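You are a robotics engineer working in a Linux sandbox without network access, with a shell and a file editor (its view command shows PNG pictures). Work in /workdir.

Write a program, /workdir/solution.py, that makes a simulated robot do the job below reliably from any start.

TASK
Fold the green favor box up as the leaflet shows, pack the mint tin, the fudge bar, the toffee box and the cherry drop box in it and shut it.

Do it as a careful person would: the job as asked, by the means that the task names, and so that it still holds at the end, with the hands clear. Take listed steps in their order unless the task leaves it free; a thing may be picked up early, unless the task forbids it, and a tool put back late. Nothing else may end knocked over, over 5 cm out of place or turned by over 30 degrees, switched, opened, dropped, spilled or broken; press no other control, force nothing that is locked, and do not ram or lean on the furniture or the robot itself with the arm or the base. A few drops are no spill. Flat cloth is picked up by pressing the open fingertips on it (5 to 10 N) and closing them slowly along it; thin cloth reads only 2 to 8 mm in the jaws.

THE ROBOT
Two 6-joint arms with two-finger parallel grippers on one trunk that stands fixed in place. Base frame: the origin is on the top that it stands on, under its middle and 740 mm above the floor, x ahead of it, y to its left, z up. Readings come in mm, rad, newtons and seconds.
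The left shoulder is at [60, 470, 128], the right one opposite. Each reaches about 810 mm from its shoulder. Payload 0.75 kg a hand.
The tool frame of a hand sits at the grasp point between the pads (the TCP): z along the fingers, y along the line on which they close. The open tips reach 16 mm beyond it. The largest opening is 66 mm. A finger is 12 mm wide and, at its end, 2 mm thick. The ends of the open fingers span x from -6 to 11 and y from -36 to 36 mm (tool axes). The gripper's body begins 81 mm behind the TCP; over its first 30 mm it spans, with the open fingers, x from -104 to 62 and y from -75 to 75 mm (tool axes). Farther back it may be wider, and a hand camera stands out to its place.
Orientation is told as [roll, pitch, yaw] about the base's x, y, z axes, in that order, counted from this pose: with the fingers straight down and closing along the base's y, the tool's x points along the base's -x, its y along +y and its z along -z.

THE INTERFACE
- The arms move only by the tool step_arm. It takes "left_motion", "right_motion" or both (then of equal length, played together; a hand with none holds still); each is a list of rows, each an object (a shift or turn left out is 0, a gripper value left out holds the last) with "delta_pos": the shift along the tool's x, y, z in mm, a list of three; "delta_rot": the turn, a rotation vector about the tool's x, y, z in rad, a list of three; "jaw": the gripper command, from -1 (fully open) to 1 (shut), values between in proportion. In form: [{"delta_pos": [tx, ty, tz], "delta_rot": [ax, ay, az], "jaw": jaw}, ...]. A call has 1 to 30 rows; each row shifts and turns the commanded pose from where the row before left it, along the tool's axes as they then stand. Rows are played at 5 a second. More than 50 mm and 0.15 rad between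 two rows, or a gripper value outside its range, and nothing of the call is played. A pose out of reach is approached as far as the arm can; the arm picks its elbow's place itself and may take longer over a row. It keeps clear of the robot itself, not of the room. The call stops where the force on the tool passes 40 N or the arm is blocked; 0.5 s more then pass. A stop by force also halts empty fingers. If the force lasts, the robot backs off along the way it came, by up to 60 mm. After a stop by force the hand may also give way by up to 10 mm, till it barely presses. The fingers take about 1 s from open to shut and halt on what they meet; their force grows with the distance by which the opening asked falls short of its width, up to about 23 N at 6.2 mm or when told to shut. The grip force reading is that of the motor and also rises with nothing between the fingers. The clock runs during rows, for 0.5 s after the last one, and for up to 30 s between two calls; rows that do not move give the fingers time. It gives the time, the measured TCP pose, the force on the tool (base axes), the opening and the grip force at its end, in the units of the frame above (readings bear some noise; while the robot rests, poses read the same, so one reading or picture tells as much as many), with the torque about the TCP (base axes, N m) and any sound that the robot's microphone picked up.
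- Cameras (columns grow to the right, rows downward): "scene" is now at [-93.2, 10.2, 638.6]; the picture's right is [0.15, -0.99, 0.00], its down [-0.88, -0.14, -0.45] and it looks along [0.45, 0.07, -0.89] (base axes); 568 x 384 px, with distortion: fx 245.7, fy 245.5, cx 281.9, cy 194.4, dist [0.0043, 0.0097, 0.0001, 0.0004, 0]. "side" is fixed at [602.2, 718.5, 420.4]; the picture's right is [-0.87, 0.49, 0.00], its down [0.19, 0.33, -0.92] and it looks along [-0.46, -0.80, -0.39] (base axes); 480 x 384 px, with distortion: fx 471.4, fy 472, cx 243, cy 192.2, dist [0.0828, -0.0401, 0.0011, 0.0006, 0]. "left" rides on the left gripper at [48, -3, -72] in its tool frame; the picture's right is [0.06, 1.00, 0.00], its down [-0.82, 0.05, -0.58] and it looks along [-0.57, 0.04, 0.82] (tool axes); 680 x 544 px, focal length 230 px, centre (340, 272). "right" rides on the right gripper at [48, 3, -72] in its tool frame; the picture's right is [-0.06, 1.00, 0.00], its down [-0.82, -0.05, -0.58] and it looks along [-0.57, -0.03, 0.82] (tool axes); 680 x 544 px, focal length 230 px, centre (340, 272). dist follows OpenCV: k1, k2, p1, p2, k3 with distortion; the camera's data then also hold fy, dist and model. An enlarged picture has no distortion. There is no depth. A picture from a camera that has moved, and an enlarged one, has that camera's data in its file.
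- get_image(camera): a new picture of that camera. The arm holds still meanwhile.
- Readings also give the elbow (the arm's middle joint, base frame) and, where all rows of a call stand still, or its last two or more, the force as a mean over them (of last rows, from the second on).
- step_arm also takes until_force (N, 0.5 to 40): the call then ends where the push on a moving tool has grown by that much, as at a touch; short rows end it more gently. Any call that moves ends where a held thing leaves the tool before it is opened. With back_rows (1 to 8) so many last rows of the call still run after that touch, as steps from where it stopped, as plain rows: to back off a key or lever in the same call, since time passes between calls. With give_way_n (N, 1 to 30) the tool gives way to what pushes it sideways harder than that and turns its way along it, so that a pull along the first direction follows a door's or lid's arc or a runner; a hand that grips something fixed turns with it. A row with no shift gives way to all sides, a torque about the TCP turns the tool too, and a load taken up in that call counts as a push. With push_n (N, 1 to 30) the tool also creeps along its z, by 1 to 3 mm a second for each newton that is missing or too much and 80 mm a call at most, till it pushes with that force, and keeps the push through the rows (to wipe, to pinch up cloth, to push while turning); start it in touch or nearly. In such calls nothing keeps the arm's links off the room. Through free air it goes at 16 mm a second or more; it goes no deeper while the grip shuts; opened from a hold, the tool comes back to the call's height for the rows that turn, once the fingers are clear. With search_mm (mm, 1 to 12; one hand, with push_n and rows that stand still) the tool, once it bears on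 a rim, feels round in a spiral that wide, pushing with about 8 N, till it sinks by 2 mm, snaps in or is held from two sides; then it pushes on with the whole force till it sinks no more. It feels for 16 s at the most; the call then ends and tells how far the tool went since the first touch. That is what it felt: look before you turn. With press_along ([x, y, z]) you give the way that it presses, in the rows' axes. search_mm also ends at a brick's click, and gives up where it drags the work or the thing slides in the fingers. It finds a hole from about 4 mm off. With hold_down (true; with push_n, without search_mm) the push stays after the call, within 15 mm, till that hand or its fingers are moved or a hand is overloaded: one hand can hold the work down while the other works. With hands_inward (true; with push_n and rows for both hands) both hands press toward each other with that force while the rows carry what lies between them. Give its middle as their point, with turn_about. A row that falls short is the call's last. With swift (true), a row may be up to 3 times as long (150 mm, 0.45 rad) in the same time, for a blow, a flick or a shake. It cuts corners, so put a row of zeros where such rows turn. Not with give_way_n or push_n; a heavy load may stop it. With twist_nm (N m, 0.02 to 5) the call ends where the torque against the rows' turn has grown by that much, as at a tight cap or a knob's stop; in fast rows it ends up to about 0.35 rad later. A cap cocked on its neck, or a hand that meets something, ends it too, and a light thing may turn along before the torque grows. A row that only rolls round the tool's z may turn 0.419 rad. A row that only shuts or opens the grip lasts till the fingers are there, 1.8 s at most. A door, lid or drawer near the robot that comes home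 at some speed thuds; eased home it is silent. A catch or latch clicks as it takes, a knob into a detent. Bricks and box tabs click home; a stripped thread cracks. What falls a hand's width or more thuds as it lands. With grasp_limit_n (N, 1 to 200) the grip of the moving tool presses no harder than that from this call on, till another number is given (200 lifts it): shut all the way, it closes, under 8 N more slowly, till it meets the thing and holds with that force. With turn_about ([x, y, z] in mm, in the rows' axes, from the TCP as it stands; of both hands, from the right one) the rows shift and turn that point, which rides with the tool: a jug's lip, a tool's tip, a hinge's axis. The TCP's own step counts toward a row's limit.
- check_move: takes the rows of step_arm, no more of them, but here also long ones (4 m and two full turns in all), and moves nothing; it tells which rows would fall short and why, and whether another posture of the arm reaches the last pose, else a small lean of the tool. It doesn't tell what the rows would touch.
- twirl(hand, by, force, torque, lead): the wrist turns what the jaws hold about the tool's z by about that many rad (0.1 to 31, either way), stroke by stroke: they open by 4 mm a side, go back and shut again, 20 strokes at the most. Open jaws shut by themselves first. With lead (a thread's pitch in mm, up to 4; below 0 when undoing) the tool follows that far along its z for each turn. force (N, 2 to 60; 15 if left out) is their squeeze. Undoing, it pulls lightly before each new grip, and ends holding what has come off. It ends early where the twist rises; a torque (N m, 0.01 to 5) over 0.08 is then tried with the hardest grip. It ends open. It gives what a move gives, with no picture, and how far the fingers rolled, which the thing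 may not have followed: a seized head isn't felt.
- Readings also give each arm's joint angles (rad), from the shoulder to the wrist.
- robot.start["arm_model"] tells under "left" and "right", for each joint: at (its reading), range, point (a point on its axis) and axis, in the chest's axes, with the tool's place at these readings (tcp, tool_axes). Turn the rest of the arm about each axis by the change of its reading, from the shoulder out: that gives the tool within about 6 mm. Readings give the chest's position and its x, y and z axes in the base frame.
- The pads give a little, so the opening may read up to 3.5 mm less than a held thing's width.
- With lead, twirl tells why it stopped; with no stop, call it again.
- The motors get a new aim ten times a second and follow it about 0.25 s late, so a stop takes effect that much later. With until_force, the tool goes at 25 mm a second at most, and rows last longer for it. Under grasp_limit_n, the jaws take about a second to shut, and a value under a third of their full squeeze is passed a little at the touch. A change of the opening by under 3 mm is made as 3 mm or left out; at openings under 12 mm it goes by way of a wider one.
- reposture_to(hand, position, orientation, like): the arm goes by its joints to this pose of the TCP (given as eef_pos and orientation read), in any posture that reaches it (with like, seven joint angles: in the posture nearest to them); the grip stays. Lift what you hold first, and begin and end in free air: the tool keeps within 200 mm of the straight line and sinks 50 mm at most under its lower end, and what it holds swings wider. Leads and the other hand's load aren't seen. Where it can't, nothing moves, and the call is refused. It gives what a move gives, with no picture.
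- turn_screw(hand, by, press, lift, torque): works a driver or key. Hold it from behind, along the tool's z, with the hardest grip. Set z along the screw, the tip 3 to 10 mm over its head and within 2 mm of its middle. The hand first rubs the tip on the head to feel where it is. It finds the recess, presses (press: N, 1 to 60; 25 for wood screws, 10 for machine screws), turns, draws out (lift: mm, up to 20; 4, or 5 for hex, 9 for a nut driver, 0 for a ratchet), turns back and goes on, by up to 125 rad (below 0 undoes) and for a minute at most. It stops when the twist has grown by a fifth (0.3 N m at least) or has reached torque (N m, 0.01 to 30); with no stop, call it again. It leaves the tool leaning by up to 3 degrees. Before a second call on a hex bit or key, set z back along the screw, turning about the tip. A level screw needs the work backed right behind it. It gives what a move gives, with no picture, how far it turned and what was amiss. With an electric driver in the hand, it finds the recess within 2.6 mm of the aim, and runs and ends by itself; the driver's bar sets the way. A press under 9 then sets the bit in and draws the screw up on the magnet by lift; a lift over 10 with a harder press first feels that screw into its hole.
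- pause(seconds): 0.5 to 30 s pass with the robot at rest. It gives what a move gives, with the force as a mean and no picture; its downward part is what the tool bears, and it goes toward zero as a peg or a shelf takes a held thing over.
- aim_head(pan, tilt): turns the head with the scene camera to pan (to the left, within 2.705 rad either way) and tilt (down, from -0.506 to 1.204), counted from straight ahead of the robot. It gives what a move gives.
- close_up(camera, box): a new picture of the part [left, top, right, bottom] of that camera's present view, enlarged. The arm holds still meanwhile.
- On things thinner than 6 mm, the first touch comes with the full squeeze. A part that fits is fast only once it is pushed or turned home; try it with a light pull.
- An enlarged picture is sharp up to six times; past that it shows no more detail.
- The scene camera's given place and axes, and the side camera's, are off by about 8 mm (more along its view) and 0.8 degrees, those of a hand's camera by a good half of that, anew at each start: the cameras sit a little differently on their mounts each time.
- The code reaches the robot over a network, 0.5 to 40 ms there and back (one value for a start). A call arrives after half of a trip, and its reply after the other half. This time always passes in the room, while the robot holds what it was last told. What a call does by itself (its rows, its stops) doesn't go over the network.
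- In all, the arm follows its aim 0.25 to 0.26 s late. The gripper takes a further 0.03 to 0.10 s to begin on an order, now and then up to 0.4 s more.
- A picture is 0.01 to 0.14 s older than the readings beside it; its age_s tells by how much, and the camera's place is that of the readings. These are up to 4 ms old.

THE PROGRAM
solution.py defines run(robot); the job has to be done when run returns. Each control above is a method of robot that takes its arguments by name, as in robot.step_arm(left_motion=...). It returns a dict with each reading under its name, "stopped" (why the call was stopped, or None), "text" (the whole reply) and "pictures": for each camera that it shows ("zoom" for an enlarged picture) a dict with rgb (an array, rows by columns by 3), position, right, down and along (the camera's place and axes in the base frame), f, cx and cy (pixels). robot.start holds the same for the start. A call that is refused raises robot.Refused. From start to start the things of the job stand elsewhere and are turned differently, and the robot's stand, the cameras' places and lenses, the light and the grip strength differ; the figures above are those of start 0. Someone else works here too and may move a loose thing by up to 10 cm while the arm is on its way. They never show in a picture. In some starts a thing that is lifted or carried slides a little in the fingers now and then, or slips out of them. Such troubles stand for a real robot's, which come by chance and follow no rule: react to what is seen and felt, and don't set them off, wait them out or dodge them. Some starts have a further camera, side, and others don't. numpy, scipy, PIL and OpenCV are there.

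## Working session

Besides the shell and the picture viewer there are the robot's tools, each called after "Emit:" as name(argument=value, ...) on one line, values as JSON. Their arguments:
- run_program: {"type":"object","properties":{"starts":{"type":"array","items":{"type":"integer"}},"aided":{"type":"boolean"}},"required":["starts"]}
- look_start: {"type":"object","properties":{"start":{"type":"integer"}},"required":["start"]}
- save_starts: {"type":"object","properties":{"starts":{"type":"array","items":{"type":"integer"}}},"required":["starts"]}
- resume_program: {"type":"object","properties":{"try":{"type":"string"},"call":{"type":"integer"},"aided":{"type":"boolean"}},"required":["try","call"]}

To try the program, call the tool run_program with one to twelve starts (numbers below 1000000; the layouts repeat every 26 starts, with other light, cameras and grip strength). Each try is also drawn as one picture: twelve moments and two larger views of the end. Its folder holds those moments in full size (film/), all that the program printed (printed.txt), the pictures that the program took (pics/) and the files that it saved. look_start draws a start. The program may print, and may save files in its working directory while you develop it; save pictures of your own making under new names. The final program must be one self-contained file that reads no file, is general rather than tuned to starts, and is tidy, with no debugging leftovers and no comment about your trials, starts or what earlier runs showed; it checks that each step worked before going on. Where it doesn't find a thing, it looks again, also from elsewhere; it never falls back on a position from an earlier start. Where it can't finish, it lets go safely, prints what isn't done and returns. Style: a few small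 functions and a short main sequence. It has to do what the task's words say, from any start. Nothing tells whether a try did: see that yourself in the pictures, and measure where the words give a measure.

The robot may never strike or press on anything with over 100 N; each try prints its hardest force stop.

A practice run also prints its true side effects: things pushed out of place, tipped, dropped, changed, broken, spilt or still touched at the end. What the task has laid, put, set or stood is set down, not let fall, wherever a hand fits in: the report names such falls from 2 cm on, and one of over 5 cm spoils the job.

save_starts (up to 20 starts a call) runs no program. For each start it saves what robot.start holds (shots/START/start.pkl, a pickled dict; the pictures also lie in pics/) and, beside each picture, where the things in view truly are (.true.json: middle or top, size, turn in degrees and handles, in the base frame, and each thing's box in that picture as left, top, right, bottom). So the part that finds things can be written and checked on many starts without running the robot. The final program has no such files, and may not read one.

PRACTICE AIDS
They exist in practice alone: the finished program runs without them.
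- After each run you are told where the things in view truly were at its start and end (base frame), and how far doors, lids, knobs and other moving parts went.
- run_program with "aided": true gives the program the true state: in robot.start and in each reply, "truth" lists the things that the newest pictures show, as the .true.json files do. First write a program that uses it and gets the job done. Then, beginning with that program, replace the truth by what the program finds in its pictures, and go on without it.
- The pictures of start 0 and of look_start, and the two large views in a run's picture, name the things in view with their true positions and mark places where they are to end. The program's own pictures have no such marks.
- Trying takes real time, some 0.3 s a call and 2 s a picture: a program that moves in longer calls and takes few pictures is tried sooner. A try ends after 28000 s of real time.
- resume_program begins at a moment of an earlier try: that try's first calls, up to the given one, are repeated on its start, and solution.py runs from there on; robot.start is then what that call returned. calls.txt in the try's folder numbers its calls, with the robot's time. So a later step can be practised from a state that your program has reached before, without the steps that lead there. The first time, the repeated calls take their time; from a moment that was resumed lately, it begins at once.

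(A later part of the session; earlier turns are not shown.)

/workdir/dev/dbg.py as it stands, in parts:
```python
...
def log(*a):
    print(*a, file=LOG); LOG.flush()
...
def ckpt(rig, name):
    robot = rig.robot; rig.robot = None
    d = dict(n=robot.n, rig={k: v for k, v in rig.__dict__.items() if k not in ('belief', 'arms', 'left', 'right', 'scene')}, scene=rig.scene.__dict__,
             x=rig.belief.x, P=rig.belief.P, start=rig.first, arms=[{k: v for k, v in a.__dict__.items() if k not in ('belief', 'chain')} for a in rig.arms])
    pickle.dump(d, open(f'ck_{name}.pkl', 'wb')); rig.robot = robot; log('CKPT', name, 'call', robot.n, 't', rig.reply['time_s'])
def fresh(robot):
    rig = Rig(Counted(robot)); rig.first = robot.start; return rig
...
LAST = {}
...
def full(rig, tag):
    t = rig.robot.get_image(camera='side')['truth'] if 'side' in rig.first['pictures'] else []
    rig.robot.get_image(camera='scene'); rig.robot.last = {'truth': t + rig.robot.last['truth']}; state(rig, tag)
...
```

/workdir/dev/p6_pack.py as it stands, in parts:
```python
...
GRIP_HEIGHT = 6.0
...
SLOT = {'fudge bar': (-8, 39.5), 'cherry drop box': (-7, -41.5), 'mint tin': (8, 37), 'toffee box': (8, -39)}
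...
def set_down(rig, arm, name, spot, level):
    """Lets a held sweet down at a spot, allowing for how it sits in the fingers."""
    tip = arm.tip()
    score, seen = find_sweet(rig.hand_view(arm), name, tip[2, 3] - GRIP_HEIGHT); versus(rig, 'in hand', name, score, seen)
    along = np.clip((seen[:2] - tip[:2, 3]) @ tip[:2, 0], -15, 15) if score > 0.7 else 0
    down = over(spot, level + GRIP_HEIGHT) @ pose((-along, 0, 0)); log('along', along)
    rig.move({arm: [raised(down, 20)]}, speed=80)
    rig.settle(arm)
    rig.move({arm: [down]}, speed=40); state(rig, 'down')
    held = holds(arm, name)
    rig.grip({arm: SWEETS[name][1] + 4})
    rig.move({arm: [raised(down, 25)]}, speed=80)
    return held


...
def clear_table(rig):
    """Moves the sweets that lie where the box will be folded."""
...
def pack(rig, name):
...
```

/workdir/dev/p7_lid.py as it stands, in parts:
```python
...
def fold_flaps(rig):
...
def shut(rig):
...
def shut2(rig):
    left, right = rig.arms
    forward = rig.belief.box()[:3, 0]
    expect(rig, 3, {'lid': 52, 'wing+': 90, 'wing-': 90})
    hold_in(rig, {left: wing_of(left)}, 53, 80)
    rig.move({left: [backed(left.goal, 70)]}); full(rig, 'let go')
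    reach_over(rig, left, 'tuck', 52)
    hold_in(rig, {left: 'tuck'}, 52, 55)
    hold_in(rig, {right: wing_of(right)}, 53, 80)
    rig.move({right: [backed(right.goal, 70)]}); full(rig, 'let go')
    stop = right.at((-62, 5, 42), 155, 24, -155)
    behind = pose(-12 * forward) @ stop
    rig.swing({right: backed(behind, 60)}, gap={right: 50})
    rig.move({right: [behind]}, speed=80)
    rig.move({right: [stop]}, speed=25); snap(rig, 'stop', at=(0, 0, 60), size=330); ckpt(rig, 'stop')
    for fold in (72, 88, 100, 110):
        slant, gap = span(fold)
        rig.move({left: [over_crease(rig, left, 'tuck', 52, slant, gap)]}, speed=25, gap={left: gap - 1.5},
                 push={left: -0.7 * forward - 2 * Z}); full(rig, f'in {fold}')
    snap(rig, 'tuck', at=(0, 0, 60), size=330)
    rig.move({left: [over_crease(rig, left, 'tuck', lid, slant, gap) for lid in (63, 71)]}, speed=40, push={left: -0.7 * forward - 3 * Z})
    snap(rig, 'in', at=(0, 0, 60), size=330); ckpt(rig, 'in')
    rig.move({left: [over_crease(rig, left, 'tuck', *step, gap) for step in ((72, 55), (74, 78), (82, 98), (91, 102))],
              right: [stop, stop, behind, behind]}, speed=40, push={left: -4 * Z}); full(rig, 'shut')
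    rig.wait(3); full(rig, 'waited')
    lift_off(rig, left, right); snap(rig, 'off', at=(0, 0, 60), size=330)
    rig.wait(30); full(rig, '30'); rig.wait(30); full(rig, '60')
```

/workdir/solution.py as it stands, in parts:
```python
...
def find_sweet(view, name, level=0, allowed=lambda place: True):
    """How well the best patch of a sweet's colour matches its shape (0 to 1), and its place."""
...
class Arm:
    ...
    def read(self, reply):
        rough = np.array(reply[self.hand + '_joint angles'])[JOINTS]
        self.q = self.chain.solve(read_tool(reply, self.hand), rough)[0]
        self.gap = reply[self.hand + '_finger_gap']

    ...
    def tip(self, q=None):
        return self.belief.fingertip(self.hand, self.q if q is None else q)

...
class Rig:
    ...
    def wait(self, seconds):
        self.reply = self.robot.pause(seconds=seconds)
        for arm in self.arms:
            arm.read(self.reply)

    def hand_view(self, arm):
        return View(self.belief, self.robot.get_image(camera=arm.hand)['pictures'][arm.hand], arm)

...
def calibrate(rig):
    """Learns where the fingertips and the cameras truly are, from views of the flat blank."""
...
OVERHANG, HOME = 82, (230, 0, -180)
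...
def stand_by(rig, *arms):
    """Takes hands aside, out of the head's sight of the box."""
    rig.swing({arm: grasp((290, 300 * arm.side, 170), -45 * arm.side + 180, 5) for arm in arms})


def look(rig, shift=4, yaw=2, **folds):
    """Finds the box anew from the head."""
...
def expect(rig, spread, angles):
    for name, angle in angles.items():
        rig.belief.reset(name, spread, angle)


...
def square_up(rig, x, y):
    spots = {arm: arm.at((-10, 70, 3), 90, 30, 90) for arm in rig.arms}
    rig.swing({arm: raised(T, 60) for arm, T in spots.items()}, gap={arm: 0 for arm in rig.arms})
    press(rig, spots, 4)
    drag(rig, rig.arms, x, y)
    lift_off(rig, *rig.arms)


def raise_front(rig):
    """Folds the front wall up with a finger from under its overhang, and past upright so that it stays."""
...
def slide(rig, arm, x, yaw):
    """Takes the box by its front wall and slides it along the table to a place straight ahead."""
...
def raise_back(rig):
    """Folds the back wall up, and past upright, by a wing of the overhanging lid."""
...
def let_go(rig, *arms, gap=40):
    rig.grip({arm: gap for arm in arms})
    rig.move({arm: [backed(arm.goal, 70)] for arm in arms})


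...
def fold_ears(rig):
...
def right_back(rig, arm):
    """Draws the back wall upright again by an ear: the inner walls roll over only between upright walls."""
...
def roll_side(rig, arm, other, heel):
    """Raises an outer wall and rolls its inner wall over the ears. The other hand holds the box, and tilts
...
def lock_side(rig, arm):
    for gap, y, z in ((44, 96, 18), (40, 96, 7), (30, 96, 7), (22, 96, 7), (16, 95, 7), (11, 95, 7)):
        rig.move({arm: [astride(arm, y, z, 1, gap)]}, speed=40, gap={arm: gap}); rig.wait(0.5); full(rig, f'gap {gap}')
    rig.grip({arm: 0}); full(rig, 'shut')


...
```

```bash
cd /workdir; for s in 4 0 8; do echo == $s; grep -v '^check\|^cal' runs/050_start$s/log.txt | cut -c1-200; done
```

```text
== 4
scene 0.78 [171.5  -4.3   0.   -0.    0.  -16.5] edge 344
CKPT cal call 26 t 28.6
  survey fudge 0.95 [  17.6 -179.6    1.8] err [-5.4  2.4 -0.2]
  survey cherr 0.97 [ 96.4 346.6  10.8] err [-6.6  0.6 -0.2]
  survey mint  0.85 [ 238.8 -263.4   28.5] err [-3.2  3.6  4.5]
  survey toffe 0.97 [210.9 301.8  11.5] err [-6.1  0.8  0.5]
spot mint tin [ 295 -270   90]
  hover mint  0.9 [ 239.5 -261.7   23.5] err [-2.5  5.3 -0.5]
gripped  R 139,-227,6 e0,1,0 F-1,0,0 g39 |
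  in hand mint  0.94 [ 294.4 -266.6   90.4] err [-3.6  2.4  0.4]
along 1.8854592417460412
down     R 194,-222,6 e-1,0,0 F0,1,4 g39 | mint =298,-273,9,-89
  survey fudge 0.94 [  17.6 -179.3    2.1] err [-5.4  2.7  0.1]
  survey cherr 0.96 [ 96.4 346.6  10.8] err [-6.6  0.6 -0.2]
  survey mint  0.84 [ 298.3 -270.2   90.6] err [ 0.3  2.8 -0.4]
  survey toffe 0.96 [211.2 301.9  11.4] err [-5.8  0.9  0.4]
spot toffee box [295 340 -90]
  hover toffe 0.95 [211.  302.1  11.7] err [-6.   1.1  0.7]
gripped  L -50,305,6 e-1,0,0 F2,-1,11 g41 |
  in hand toffe 0.51 [298.7 336.4  18.2] err [ -2.3  -3.6 -70.8]
along 0
down     L 20,365,6 e0,0,0 F0,-1,8 g41 | toffe=301,340,9,90
  survey fudge 0.95 [  17.6 -179.3    2.1] err [-5.4  2.7  0.1]
  survey cherr 0.96 [ 96.4 346.6  10.9] err [-6.6  0.6 -0.1]
  survey mint  0.84 [ 298.2 -270.1   90.7] err [ 0.2  2.9 -0.3]
  survey toffe 0.97 [294.5 341.   89.5] err [-6.5  1.  -0.5]
cleared  |
CKPT clear call 83 t 88.1
== 0
scene 0.73 [224.9  27.4   0.   -0.    0.    9.7] edge 398
CKPT cal call 26 t 28.3
  survey fudge 0.92 [ 177.6 -208.7  137.4] err [2.6 0.3 1.4]
  survey cherr 0.88 [ 86.1 240.2  88.3] err [-2.9 -1.8  1.3]
  survey mint  0.88 [ 183.2 -316.3   31.6] err [2.2 0.7 4.6]
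  survey toffe 0.97 [217.4 350.5 130.9] err [-3.6 -0.5 -0.1]
spot fudge bar [ 125 -220   90]
  hover fudge 0.95 [ 176.7 -207.9  135.8] err [ 1.7  1.1 -0.2]
gripped  R -88,-226,5 e-1,-2,-1 F2,2,8 g33 |
  in hand fudge 0.98 [ 125.4 -219.6   89.8] err [ 1.4  0.4 -0.2]
along 1.1890189233779531
down     R -140,-229,5 e0,-1,-1 F0,1,2 g33 | fudge=124,-221,10,-90
  survey fudge 0.92 [ 124.7 -219.1   90.2] err [1.7 1.9 0.2]
  survey cherr 0.88 [ 86.1 240.3  88.3] err [-2.9 -1.7  1.3]
  survey mint  0.98 [ 183.1 -316.    27.6] err [2.1 1.  0.6]
  survey toffe 0.97 [217.4 350.4 130.9] err [-3.6 -0.6 -0.1]
spot cherry drop box [ 35 270 -90]
  hover cherr 0.97 [ 84.7 239.2  87.6] err [-4.3 -2.8  0.6]
gripped  L -103,233,5 e-1,0,-1 F1,-6,-1 g35 R -51,-316,149 e-2,-2,-1 F3,2,0 g38 |
  in hand cherr 0.78 [ 35.9 272.9  89.8] err [-4.1 -3.1  0.8]
along -0.19414410058919623
down     L -142,272,5 e5,2,-1 F1,4,16 g35 R -51,-316,149 e-3,-2,-1 F2,1,0 g38 | cherr=44,275,9,89
  survey fudge 0.76 [ 123.8 -216.    92.8] err [0.8 5.  2.8]
  survey cherr 0.98 [ 41.2 272.7  89.5] err [-2.8 -2.3  0.5]
  survey mint  0.88 [ 183.  -316.2   32.4] err [2.  0.8 5.4]
  survey toffe 0.97 [217.4 350.5 130.9] err [-3.6 -0.5 -0.1]
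spot mint tin [ 295 -320   90]
  hover mint  0.94 [ 183.7 -315.6   27.7] err [2.7 1.4 0.7]
gripped  R -98,-331,6 e0,0,0 F-2,-3,1 g39 |
  in hand mint  0.94 [ 293.8 -319.9   89.8] err [ 1.8  1.1 -0.2]
along 0.124560945313387
down     R 9,-354,6 e-2,0,0 F0,-1,6 g39 | mint =291,-321,9,90
  survey fudge 0.93 [ 125.3 -219.    90.1] err [2.3 2.  0.1]
  survey cherr 0.97 [ 40.9 272.6  88.9] err [-3.1 -2.4 -0.1]
  survey mint  0.92 [ 295.5 -319.5   90.2] err [4.5 1.5 0.2]
  survey toffe 0.97 [217.4 350.4 130.8] err [-3.6 -0.6 -0.2]
spot toffee box [255 410 -90]
  hover toffe 0.97 [216.4 350.8 131.3] err [-4.6 -0.2  0.3]
gripped  L 47,320,6 e1,-1,0 F-4,2,0 g41 R -51,-316,148 e-2,-2,-2 F3,2,0 g44 |
  in hand toffe 0.72 [256.3 409.8  89.8] err [-3.7  0.8  0.8]
along -0.8010704037603698
down     L 92,371,6 e-2,0,0 F-2,1,8 g41 R -51,-316,149 e-2,-2,-1 F2,2,0 g44 | toffe=258,409,9,89
  survey fudge 0.82 [ 123.8 -216.    92.8] err [0.8 5.  2.8]
  survey cherr 0.97 [ 41.  272.6  89.1] err [-3.  -2.4  0.1]
  survey mint  0.85 [ 293.7 -320.    96.3] err [2.7 1.  6.3]
  survey toffe 0.98 [253.5 408.8  90.1] err [-3.5 -0.2  1.1]
cleared  R -51,-316,149 e-2,-2,-1 F1,1,0 g44 |
CKPT clear call 147 t 159.6
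== 8
scene 0.78 [201.2   8.3   0.   -0.    0.   31.2] edge 350
CKPT cal call 26 t 27.6
  survey fudge 0.92 [ 210.5 -337.1   34.7] err [3.5 4.9 2.7]
  survey cherr 0.98 [ 79.2 331.3  27. ] err [-1.8  1.3  1. ]
  survey mint  0.92 [  90.9 -301.5  115.4] err [3.9 2.5 1.4]
  survey toffe 0.97 [212.1 382.   22.9] err [-1.9  4.   0.9]
spot fudge bar [ 285 -340   90]
  hover fudge 0.85 [ 233.8 -390.4   24.3] err [3.8 4.6 0.3]
  survey fudge 0.92 [ 233.7 -388.9   26.5] err [3.7 6.1 2.5]
  survey cherr 0.98 [ 79.1 331.4  27.1] err [-1.9  1.4  1.1]
  survey mint  0.92 [  90.8 -301.6  115.2] err [3.8 2.4 1.2]
  survey toffe 0.97 [212.1 382.1  22.8] err [-1.9  4.1  0.8]
spot toffee box [255 410 -90]
  draw toffe 0.88 [211.4 381.9  23. ] err [-2.6  3.9  1. ]
pressed 5 L 201,311,18 e-3,0,1 F-4,3,31 g18 | fudge=230,-395,9,-156
drawn    L 203,288,18 e0,2,1 F-8,8,15 g18 | toffe=228,359,8,-158
  survey fudge 0.92 [ 233.8 -388.8   26.4] err [3.8 6.2 2.4]
  survey cherr 0.98 [ 79.2 331.3  27. ] err [-1.8  1.3  1. ]
  survey mint  0.92 [  90.8 -301.6  115.2] err [3.8 2.4 1.2]
  survey toffe 0.97 [228.8 359.8  22.7] err [-1.2  3.8  0.7]
spot toffee box [255 410 -90]
  hover toffe 0.98 [228.6 359.1  22.9] err [-1.4  3.1  0.9]
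gripped  L 204,287,5 e-1,1,-1 F1,0,8 g41 | toffe=230,357,8,-158
  in hand toffe 0.78 [ 174.5 1105.3   95.3] err [-78.5 698.3   6.3]
along -15.0
down     L 243,303,5 e-3,0,-1 F-2,1,10 g41 | toffe=254,391,9,-90
  survey fudge 0.92 [ 233.8 -389.1   26.2] err [3.8 5.9 2.2]
  survey cherr 0.98 [ 79.1 331.3  27. ] err [-1.9  1.3  1. ]
  survey mint  0.92 [  90.9 -301.5  115.3] err [3.9 2.5 1.3]
  survey toffe 0.97 [252.8 394.8  90.4] err [-1.2  3.8  0.4]
cleared  |
CKPT clear call 81 t 75.3
```

```bash
cd /workdir; python3 - <<'E'
import re
p='dev/p6_pack.py'; s=open(p).read()
s=s.replace("score, seen = find_sweet(rig.hand_view(arm), name, tip[2, 3] - GRIP_HEIGHT); versus","score, seen = find_sweet(rig.hand_view(arm), name, tip[2, 3] - GRIP_HEIGHT, lambda place: np.hypot(*(place - tip[:2, 3])) < 35); versus")
open(p,'w').write(s)
p='dev/p7_lid.py'; s=open(p).read()
s=s.replace("for fold in (72, 88, 100, 110):","for fold in (72, 88, 100, 110, 120):")
s=s.replace("    rig.wait(30); full(rig, '30'); rig.wait(30); full(rig, '60')\n","")
open(p,'w').write(s)
E
cat > tmp/full.py <<'E'
def stages(rig):
    L, R = rig.arms
    def cal(): calibrate(rig); stand_by(rig, L, R)
    def clear(): clear_table(rig)
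    def front(): square_up(rig, rig.edge - OVERHANG, 0); raise_front(rig); look(rig)
    def turned(): slide(rig, L, rig.edge - OVERHANG - 4, -180); stand_by(rig, L); look(rig, 8, 4)
    def back(): raise_back(rig); look(rig, 8, 4)
    def ears(): fold_ears(rig); right_back(rig, L)
    def one(): roll_side(rig, L, R, 205); lock_side(rig, L); let_go(rig, R)
    def two():
        roll_side(rig, R, L, 95); lock_side(rig, R); let_go(rig, L, R, gap=30)
        expect(rig, 1, {p + m: a for p, a in (('outer', 89.5), ('top', 81), ('inner', 98)) for m in '+-'}); stand_by(rig, L, R); look(rig)
    def packed():
        for name in SLOT: pack(rig, name)
        expect(rig, 6, {'lid': -41, 'tuck': 0, 'wing+': 0, 'wing-': 0}); look(rig)
    def flaps(): fold_flaps(rig)
    def wings(): shut(rig)
    def done(): shut2(rig); stand_by(rig, L, R); rig.wait(20)
    return [cal, clear, front, turned, back, ears, one, two, packed, flaps, wings, done]
def go(rig, first='cal', last='done'):
    S = stages(rig); names = [f.__name__ for f in S]
    for f in S[names.index(first):names.index(last) + 1]:
        f(); full(rig, '## ' + f.__name__); log('   ALL', {k: int(round(v)) for k, v in LAST.items() if np.ndim(v) == 0 and abs(v) > 2}); ckpt(rig, f.__name__)
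E
cp tmp/full.py dev/stages.py
cat > dev/mk.sh <<'E'
#!/bin/bash
# usage: mk.sh < experiment
cd /workdir; cat dev/p[0-9]_*.py dev/dbg.py dev/stages.py - > solution.py
E
dev/mk.sh <<'E'
def experiment(robot):
    go(fresh(robot))
E
```

```text
(no output)
```

Emit:
run_program(starts=[0,4,20], aided=true)

```text
start 0: the program ran to its end; ended at 169 s after 151 calls; force stops 0; side effects: favour box is still touched; picture: runs/051_start0/film.png
truly, at the start (base frame, mm): green favor box middle [226.0, 27.0, 2.0], turned 99.0 degrees; mint tin middle [181.0, -317.0, 9.0], turned -153.0 degrees; green favor box inside top [222.0, 26.0, 3.0], turned 99.0 degrees; fudge bar middle [175.0, -209.0, 9.0], turned -44.0 degrees; toffee box middle [221.0, 351.0, 9.0], turned 131.0 degrees; cherry drop box middle [89.0, 242.0, 9.0], turned -93.0 degrees; green favor box left front ear middle [322.0, -72.0, 2.0], turned to -0.0 degrees (shut 90.0, open 0.0); green favor box left outer wall middle [245.0, -92.0, 2.0], turned to -0.0 degrees (shut 90.0, open 0.0); green favor box left wall top middle [250.0, -121.0, 2.0], turned to 0.0 degrees (shut 90.0, open 0.0); green favor box left inner wall middle [254.0, -150.0, 2.0], turned to 0.0 degrees (shut 90.0, open 0.0); green favor box front wall middle [305.0, 40.0, 2.0], turned to 0.0 degrees (shut 90.0, open 0.0); green favor box right front ear middle [286.0, 152.0, 2.0], turned to -0.0 degrees (shut 90.0, open 0.0); green favor box left back ear middle [166.0, -98.0, 2.0], turned to 0.0 degrees (shut 90.0, open 0.0); green favor box right inner wall middle [197.0, 204.0, 2.0], turned to 0.0 degrees (shut 90.0, open 0.0); green favor box right wall top middle [202.0, 175.0, 2.0], turned to 0.0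 degrees (shut 90.0, open 0.0); green favor box back wall middle [146.0, 14.0, 2.0], turned to -0.0 degrees (shut 90.0, open 0.0)
truly, at the end (base frame, mm): green favor box middle [315.0, -2.0, 2.0], turned 92.0 degrees; mint tin middle [292.0, -321.0, 9.0], turned 90.0 degrees; green favor box inside top [311.0, -2.0, 3.0], turned 92.0 degrees; fudge bar middle [123.0, -220.0, 9.0], turned -90.0 degrees; toffee box middle [256.0, 408.0, 9.0], turned 88.0 degrees; cherry drop box middle [41.0, 276.0, 9.0], turned 90.0 degrees; green favor box left outer wall middle [319.0, -122.0, 2.0], turned to 0.1 degrees (shut 90.0, open 0.0); green favor box right outer wall middle [312.0, 118.0, 2.0], turned to 0.0 degrees (shut 90.0, open 0.0); green favor box left wall top middle [319.0, -151.0, 2.0], turned to -0.0 degrees (shut 90.0, open 0.0); green favor box right front ear middle [391.0, 114.0, 2.0], turned to 0.0 degrees (shut 90.0, open 0.0); green favor box left back ear middle [239.0, -117.0, 2.0], turned to 0.0 degrees (shut 90.0, open 0.0); green favor box left front ear middle [397.0, -113.0, 2.0], turned to 0.0 degrees (shut 90.0, open 0.0); green favor box right wall top middle [311.0, 148.0, 2.0], turned to -0.0 degrees (shut 90.0, open 0.0); green favor box front wall middle [396.0, 1.0, 2.0], turned to 0.1 degrees (shut 90.0, open 0.0); green favor box left inner wall middle [320.0, -181.0, 2.0], turned to -0.0 degrees (shut 90.0, open 0.0); green favor box right inner wall middle [311.0, 177.0, 2.0], turned to -0.0 degrees (shut 90.0, open 0.0)
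truly, parts that move: green favor box left front ear turns from 90 (shut) to 0 (open) degrees: -0 at the start, -0 to -0 on the way, 0 at the end; green favor box left outer wall turns from 90 (shut) to 0 (open) degrees: -0 at the start, -0 to 0.1 on the way, 0.1 at the end; green favor box left wall top turns from 90 (shut) to 0 (open) degrees: 0 at the start, 0 to 0 on the way, -0 at the end; green favor box left inner wall turns from 90 (shut) to 0 (open) degrees: 0 at the start, 0 to 0 on the way, -0 at the end; green favor box front wall turns from 90 (shut) to 0 (open) degrees: 0 at the start, 0 to 0.1 on the way, 0.1 at the end; green favor box right front ear turns from 90 (shut) to 0 (open) degrees: -0 at the start, -0 to -0 on the way, 0 at the end; green favor box left back ear turns from 90 (shut) to 0 (open) degrees: 0 at the start, 0 to 0 on the way, 0 at the end; green favor box right inner wall turns from 90 (shut) to 0 (open) degrees: 0 at the start, 0 to 0 on the way, -0 at the end

start 4: the program ran to its end; ended at 103 s after 96 calls; force stops 0; side effects: favour box is still touched; picture: runs/051_start4/film.png
truly, at the start (base frame, mm): green favor box middle [177.0, -7.0, 2.0], turned 73.0 degrees; mint tin middle [242.0, -267.0, 9.0], turned 24.0 degrees; green favor box inside top [173.0, -6.0, 3.0], turned 73.0 degrees; fudge bar middle [23.0, -182.0, 9.0], turned -178.0 degrees; toffee box middle [217.0, 301.0, 9.0], turned 11.0 degrees; cherry drop box middle [103.0, 346.0, 9.0], turned 11.0 degrees; green favor box left front ear middle [220.0, -138.0, 2.0], turned to -0.0 degrees (shut 90.0, open 0.0); green favor box front wall middle [254.0, -30.0, 2.0], turned to 0.0 degrees (shut 90.0, open 0.0); green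 favor box left outer wall middle [142.0, -122.0, 2.0], turned to -0.0 degrees (shut 90.0, open 0.0); green favor box left wall top middle [134.0, -150.0, 2.0], turned to 0.0 degrees (shut 90.0, open 0.0); green favor box right front ear middle [285.0, 79.0, 2.0], turned to -0.0 degrees (shut 90.0, open 0.0); green favor box right inner wall middle [228.0, 165.0, 2.0], turned to 0.0 degrees (shut 90.0, open 0.0); green favor box left inner wall middle [126.0, -178.0, 2.0], turned to 0.0 degrees (shut 90.0, open 0.0); green favor box right wall top middle [220.0, 137.0, 2.0], turned to 0.0 degrees (shut 90.0, open 0.0); green favor box right outer wall middle [211.0, 108.0, 2.0], turned to -0.0 degrees (shut 90.0, open 0.0); green favor box left back ear middle [68.0, -93.0, 2.0], turned to 0.0 degrees (shut 90.0, open 0.0)
truly, at the end (base frame, mm): green favor box middle [249.0, -6.0, 2.0], turned 78.0 degrees; mint tin middle [298.0, -273.0, 9.0], turned -89.0 degrees; green favor box inside top [245.0, -5.0, 3.0], turned 78.0 degrees; fudge bar middle [23.0, -182.0, 9.0], turned -178.0 degrees; toffee box middle [302.0, 339.0, 9.0], turned 90.0 degrees; cherry drop box middle [103.0, 346.0, 9.0], turned 11.0 degrees; green favor box right outer wall middle [273.0, 112.0, 2.0], turned to 0.3 degrees (shut 90.0, open 0.0); green favor box left outer wall middle [224.0, -123.0, 2.0], turned to 0.1 degrees (shut 90.0, open 0.0); green favor box right wall top middle [279.0, 141.0, 2.0], turned to -0.0 degrees (shut 90.0, open 0.0); green favor box left front ear middle [303.0, -133.0, 2.0], turned to 0.1 degrees (shut 90.0, open 0.0); green favor box left wall top middle [218.0, -152.0, 2.0], turned to -0.0 degrees (shut 90.0, open 0.0); green favor box right back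 ear middle [194.0, 121.0, 2.0], turned to 0.1 degrees (shut 90.0, open 0.0); green favor box right front ear middle [349.0, 89.0, 2.0], turned to 0.0 degrees (shut 90.0, open 0.0); green favor box front wall middle [327.0, -22.0, 2.0], turned to 0.2 degrees (shut 90.0, open 0.0); green favor box right inner wall middle [285.0, 170.0, 2.0], turned to -0.0 degrees (shut 90.0, open 0.0); green favor box left back ear middle [148.0, -101.0, 2.0], turned to 0.1 degrees (shut 90.0, open 0.0)
truly, parts that move: green favor box left front ear turns from 90 (shut) to 0 (open) degrees: -0 at the start, -0 to 0.1 on the way, 0.1 at the end; green favor box front wall turns from 90 (shut) to 0 (open) degrees: 0 at the start, 0 to 0.2 on the way, 0.2 at the end; green favor box left outer wall turns from 90 (shut) to 0 (open) degrees: -0 at the start, -0 to 0.1 on the way, 0.1 at the end; green favor box left wall top turns from 90 (shut) to 0 (open) degrees: 0 at the start, 0 to 0 on the way, -0 at the end; green favor box right front ear turns from 90 (shut) to 0 (open) degrees: -0 at the start, -0 to -0 on the way, 0 at the end; green favor box right inner wall turns from 90 (shut) to 0 (open) degrees: 0 at the start, 0 to 0 on the way, -0 at the end; green favor box left inner wall turns from 90 (shut) to 0 (open) degrees: 0 at the start, 0 to 0 on the way, -0 at the end; green favor box right wall top turns from 90 (shut) to 0 (open) degrees: 0 at the start, 0 to 0 on the way, -0 at the end

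start 20: the program ran to its end; ended at 687 s after 582 calls; force stops 0; side effects: none; picture: runs/051_start20/film.png
truly, at the start (base frame, mm): green favor box middle [162.0, 11.0, 2.0], turned 81.0 degrees; mint tin middle [122.0, -286.0, 9.0], turned -12.0 degrees; green favor box inside top [158.0, 11.0, 3.0], turned 81.0 degrees; fudge bar middle [245.0, -244.0, 9.0], turned -134.0 degrees; toffee box middle [2.0, 231.0, 9.0], turned -23.0 degrees; cherry drop box middle [134.0, 340.0, 9.0], turned -162.0 degrees; green favor box right front ear middle [258.0, 110.0, 2.0], turned to -0.0 degrees (shut 90.0, open 0.0); green favor box front wall middle [241.0, -2.0, 2.0], turned to 0.0 degrees (shut 90.0, open 0.0); green favor box left front ear middle [222.0, -114.0, 2.0], turned to -0.0 degrees (shut 90.0, open 0.0); green favor box right inner wall middle [190.0, 188.0, 2.0], turned to 0.0 degrees (shut 90.0, open 0.0); green favor box right wall top middle [186.0, 159.0, 2.0], turned to 0.0 degrees (shut 90.0, open 0.0); green favor box right outer wall middle [181.0, 129.0, 2.0], turned to -0.0 degrees (shut 90.0, open 0.0); green favor box left outer wall middle [143.0, -108.0, 2.0], turned to -0.0 degrees (shut 90.0, open 0.0); green favor box left wall top middle [139.0, -137.0, 2.0], turned to 0.0 degrees (shut 90.0, open 0.0); green favor box left inner wall middle [134.0, -166.0, 2.0], turned to 0.0 degrees (shut 90.0, open 0.0); green favor box back wall middle [82.0, 23.0, 2.0], turned to -0.0 degrees (shut 90.0, open 0.0)
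truly, at the end (base frame, mm): green favor box middle [226.0, 0.0, 2.0], turned -93.0 degrees; mint tin middle [213.0, -39.0, 12.0], turned -94.0 degrees; fudge bar middle [260.0, -44.0, 12.0], turned 87.0 degrees; toffee box middle [220.0, 44.0, 12.0], turned 86.0 degrees; cherry drop box middle [263.0, 42.0, 12.0], turned -93.0 degrees; green favor box right back ear middle [298.0, -106.0, 24.0], turned to -58.7 degrees (shut 90.0, open 0.0); green favor box right wall top middle [222.0, -91.0, 55.0], turned to 80.7 degrees (shut 90.0, open 0.0); green favor box left wall top middle [231.0, 90.0, 55.0], turned to 81.3 degrees (shut 90.0, open 0.0); green favor box left back ear middle [309.0, 98.0, 24.0], turned to -58.7 degrees (shut 90.0, open 0.0); green favor box right outer wall middle [222.0, -94.0, 28.0], turned to 89.5 degrees (shut 90.0, open 0.0); green favor box right lid wing middle [228.0, -83.0, 40.0], turned to 88.5 degrees (shut 90.0, open 0.0); green favor box left outer wall middle [231.0, 93.0, 28.0], turned to 89.5 degrees (shut 90.0, open 0.0); green favor box left lid wing middle [236.0, 82.0, 40.0], turned to 88.5 degrees (shut 90.0, open 0.0); green favor box right inner wall middle [222.0, -87.0, 30.0], turned to 98.4 degrees (shut 90.0, open 0.0); green favor box left inner wall middle [231.0, 86.0, 30.0], turned to 97.8 degrees (shut 90.0, open 0.0); green favor box right front ear middle [191.0, -89.0, 27.0], turned to 89.5 degrees (shut 90.0, open 0.0)
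truly, parts that move: green favor box right front ear turns from 90 (shut) to 0 (open) degrees: -0 at the start, -46.4 to 164.1 on the way, 89.5 at the end; green favor box front wall turns from 90 (shut) to 0 (open) degrees: 0 at the start, 0 to 151.3 on the way, 89.6 at the end; green favor box left front ear turns from 90 (shut) to 0 (open) degrees: -0 at the start, -46.4 to 155.2 on the way, 89.5 at the end; green favor box right inner wall turns from 90 (shut) to 0 (open) degrees: 0 at the start, 0 to 101.4 on the way, 98.4 at the end; green favor box right wall top turns from 90 (shut) to 0 (open) degrees: 0 at the start, 0 to 99.3 on the way, 80.7 at the end; green favor box right outer wall turns from 90 (shut) to 0 (open) degrees: -0 at the start, -0 to 90.7 on the way, 89.5 at the end; green favor box left outer wall turns from 90 (shut) to 0 (open) degrees: -0 at the start, -0 to 90.5 on the way, 89.5 at the end; green favor box left wall top turns from 90 (shut) to 0 (open) degrees: 0 at the start, 0 to 99.1 on the way, 81.3 at the end
```

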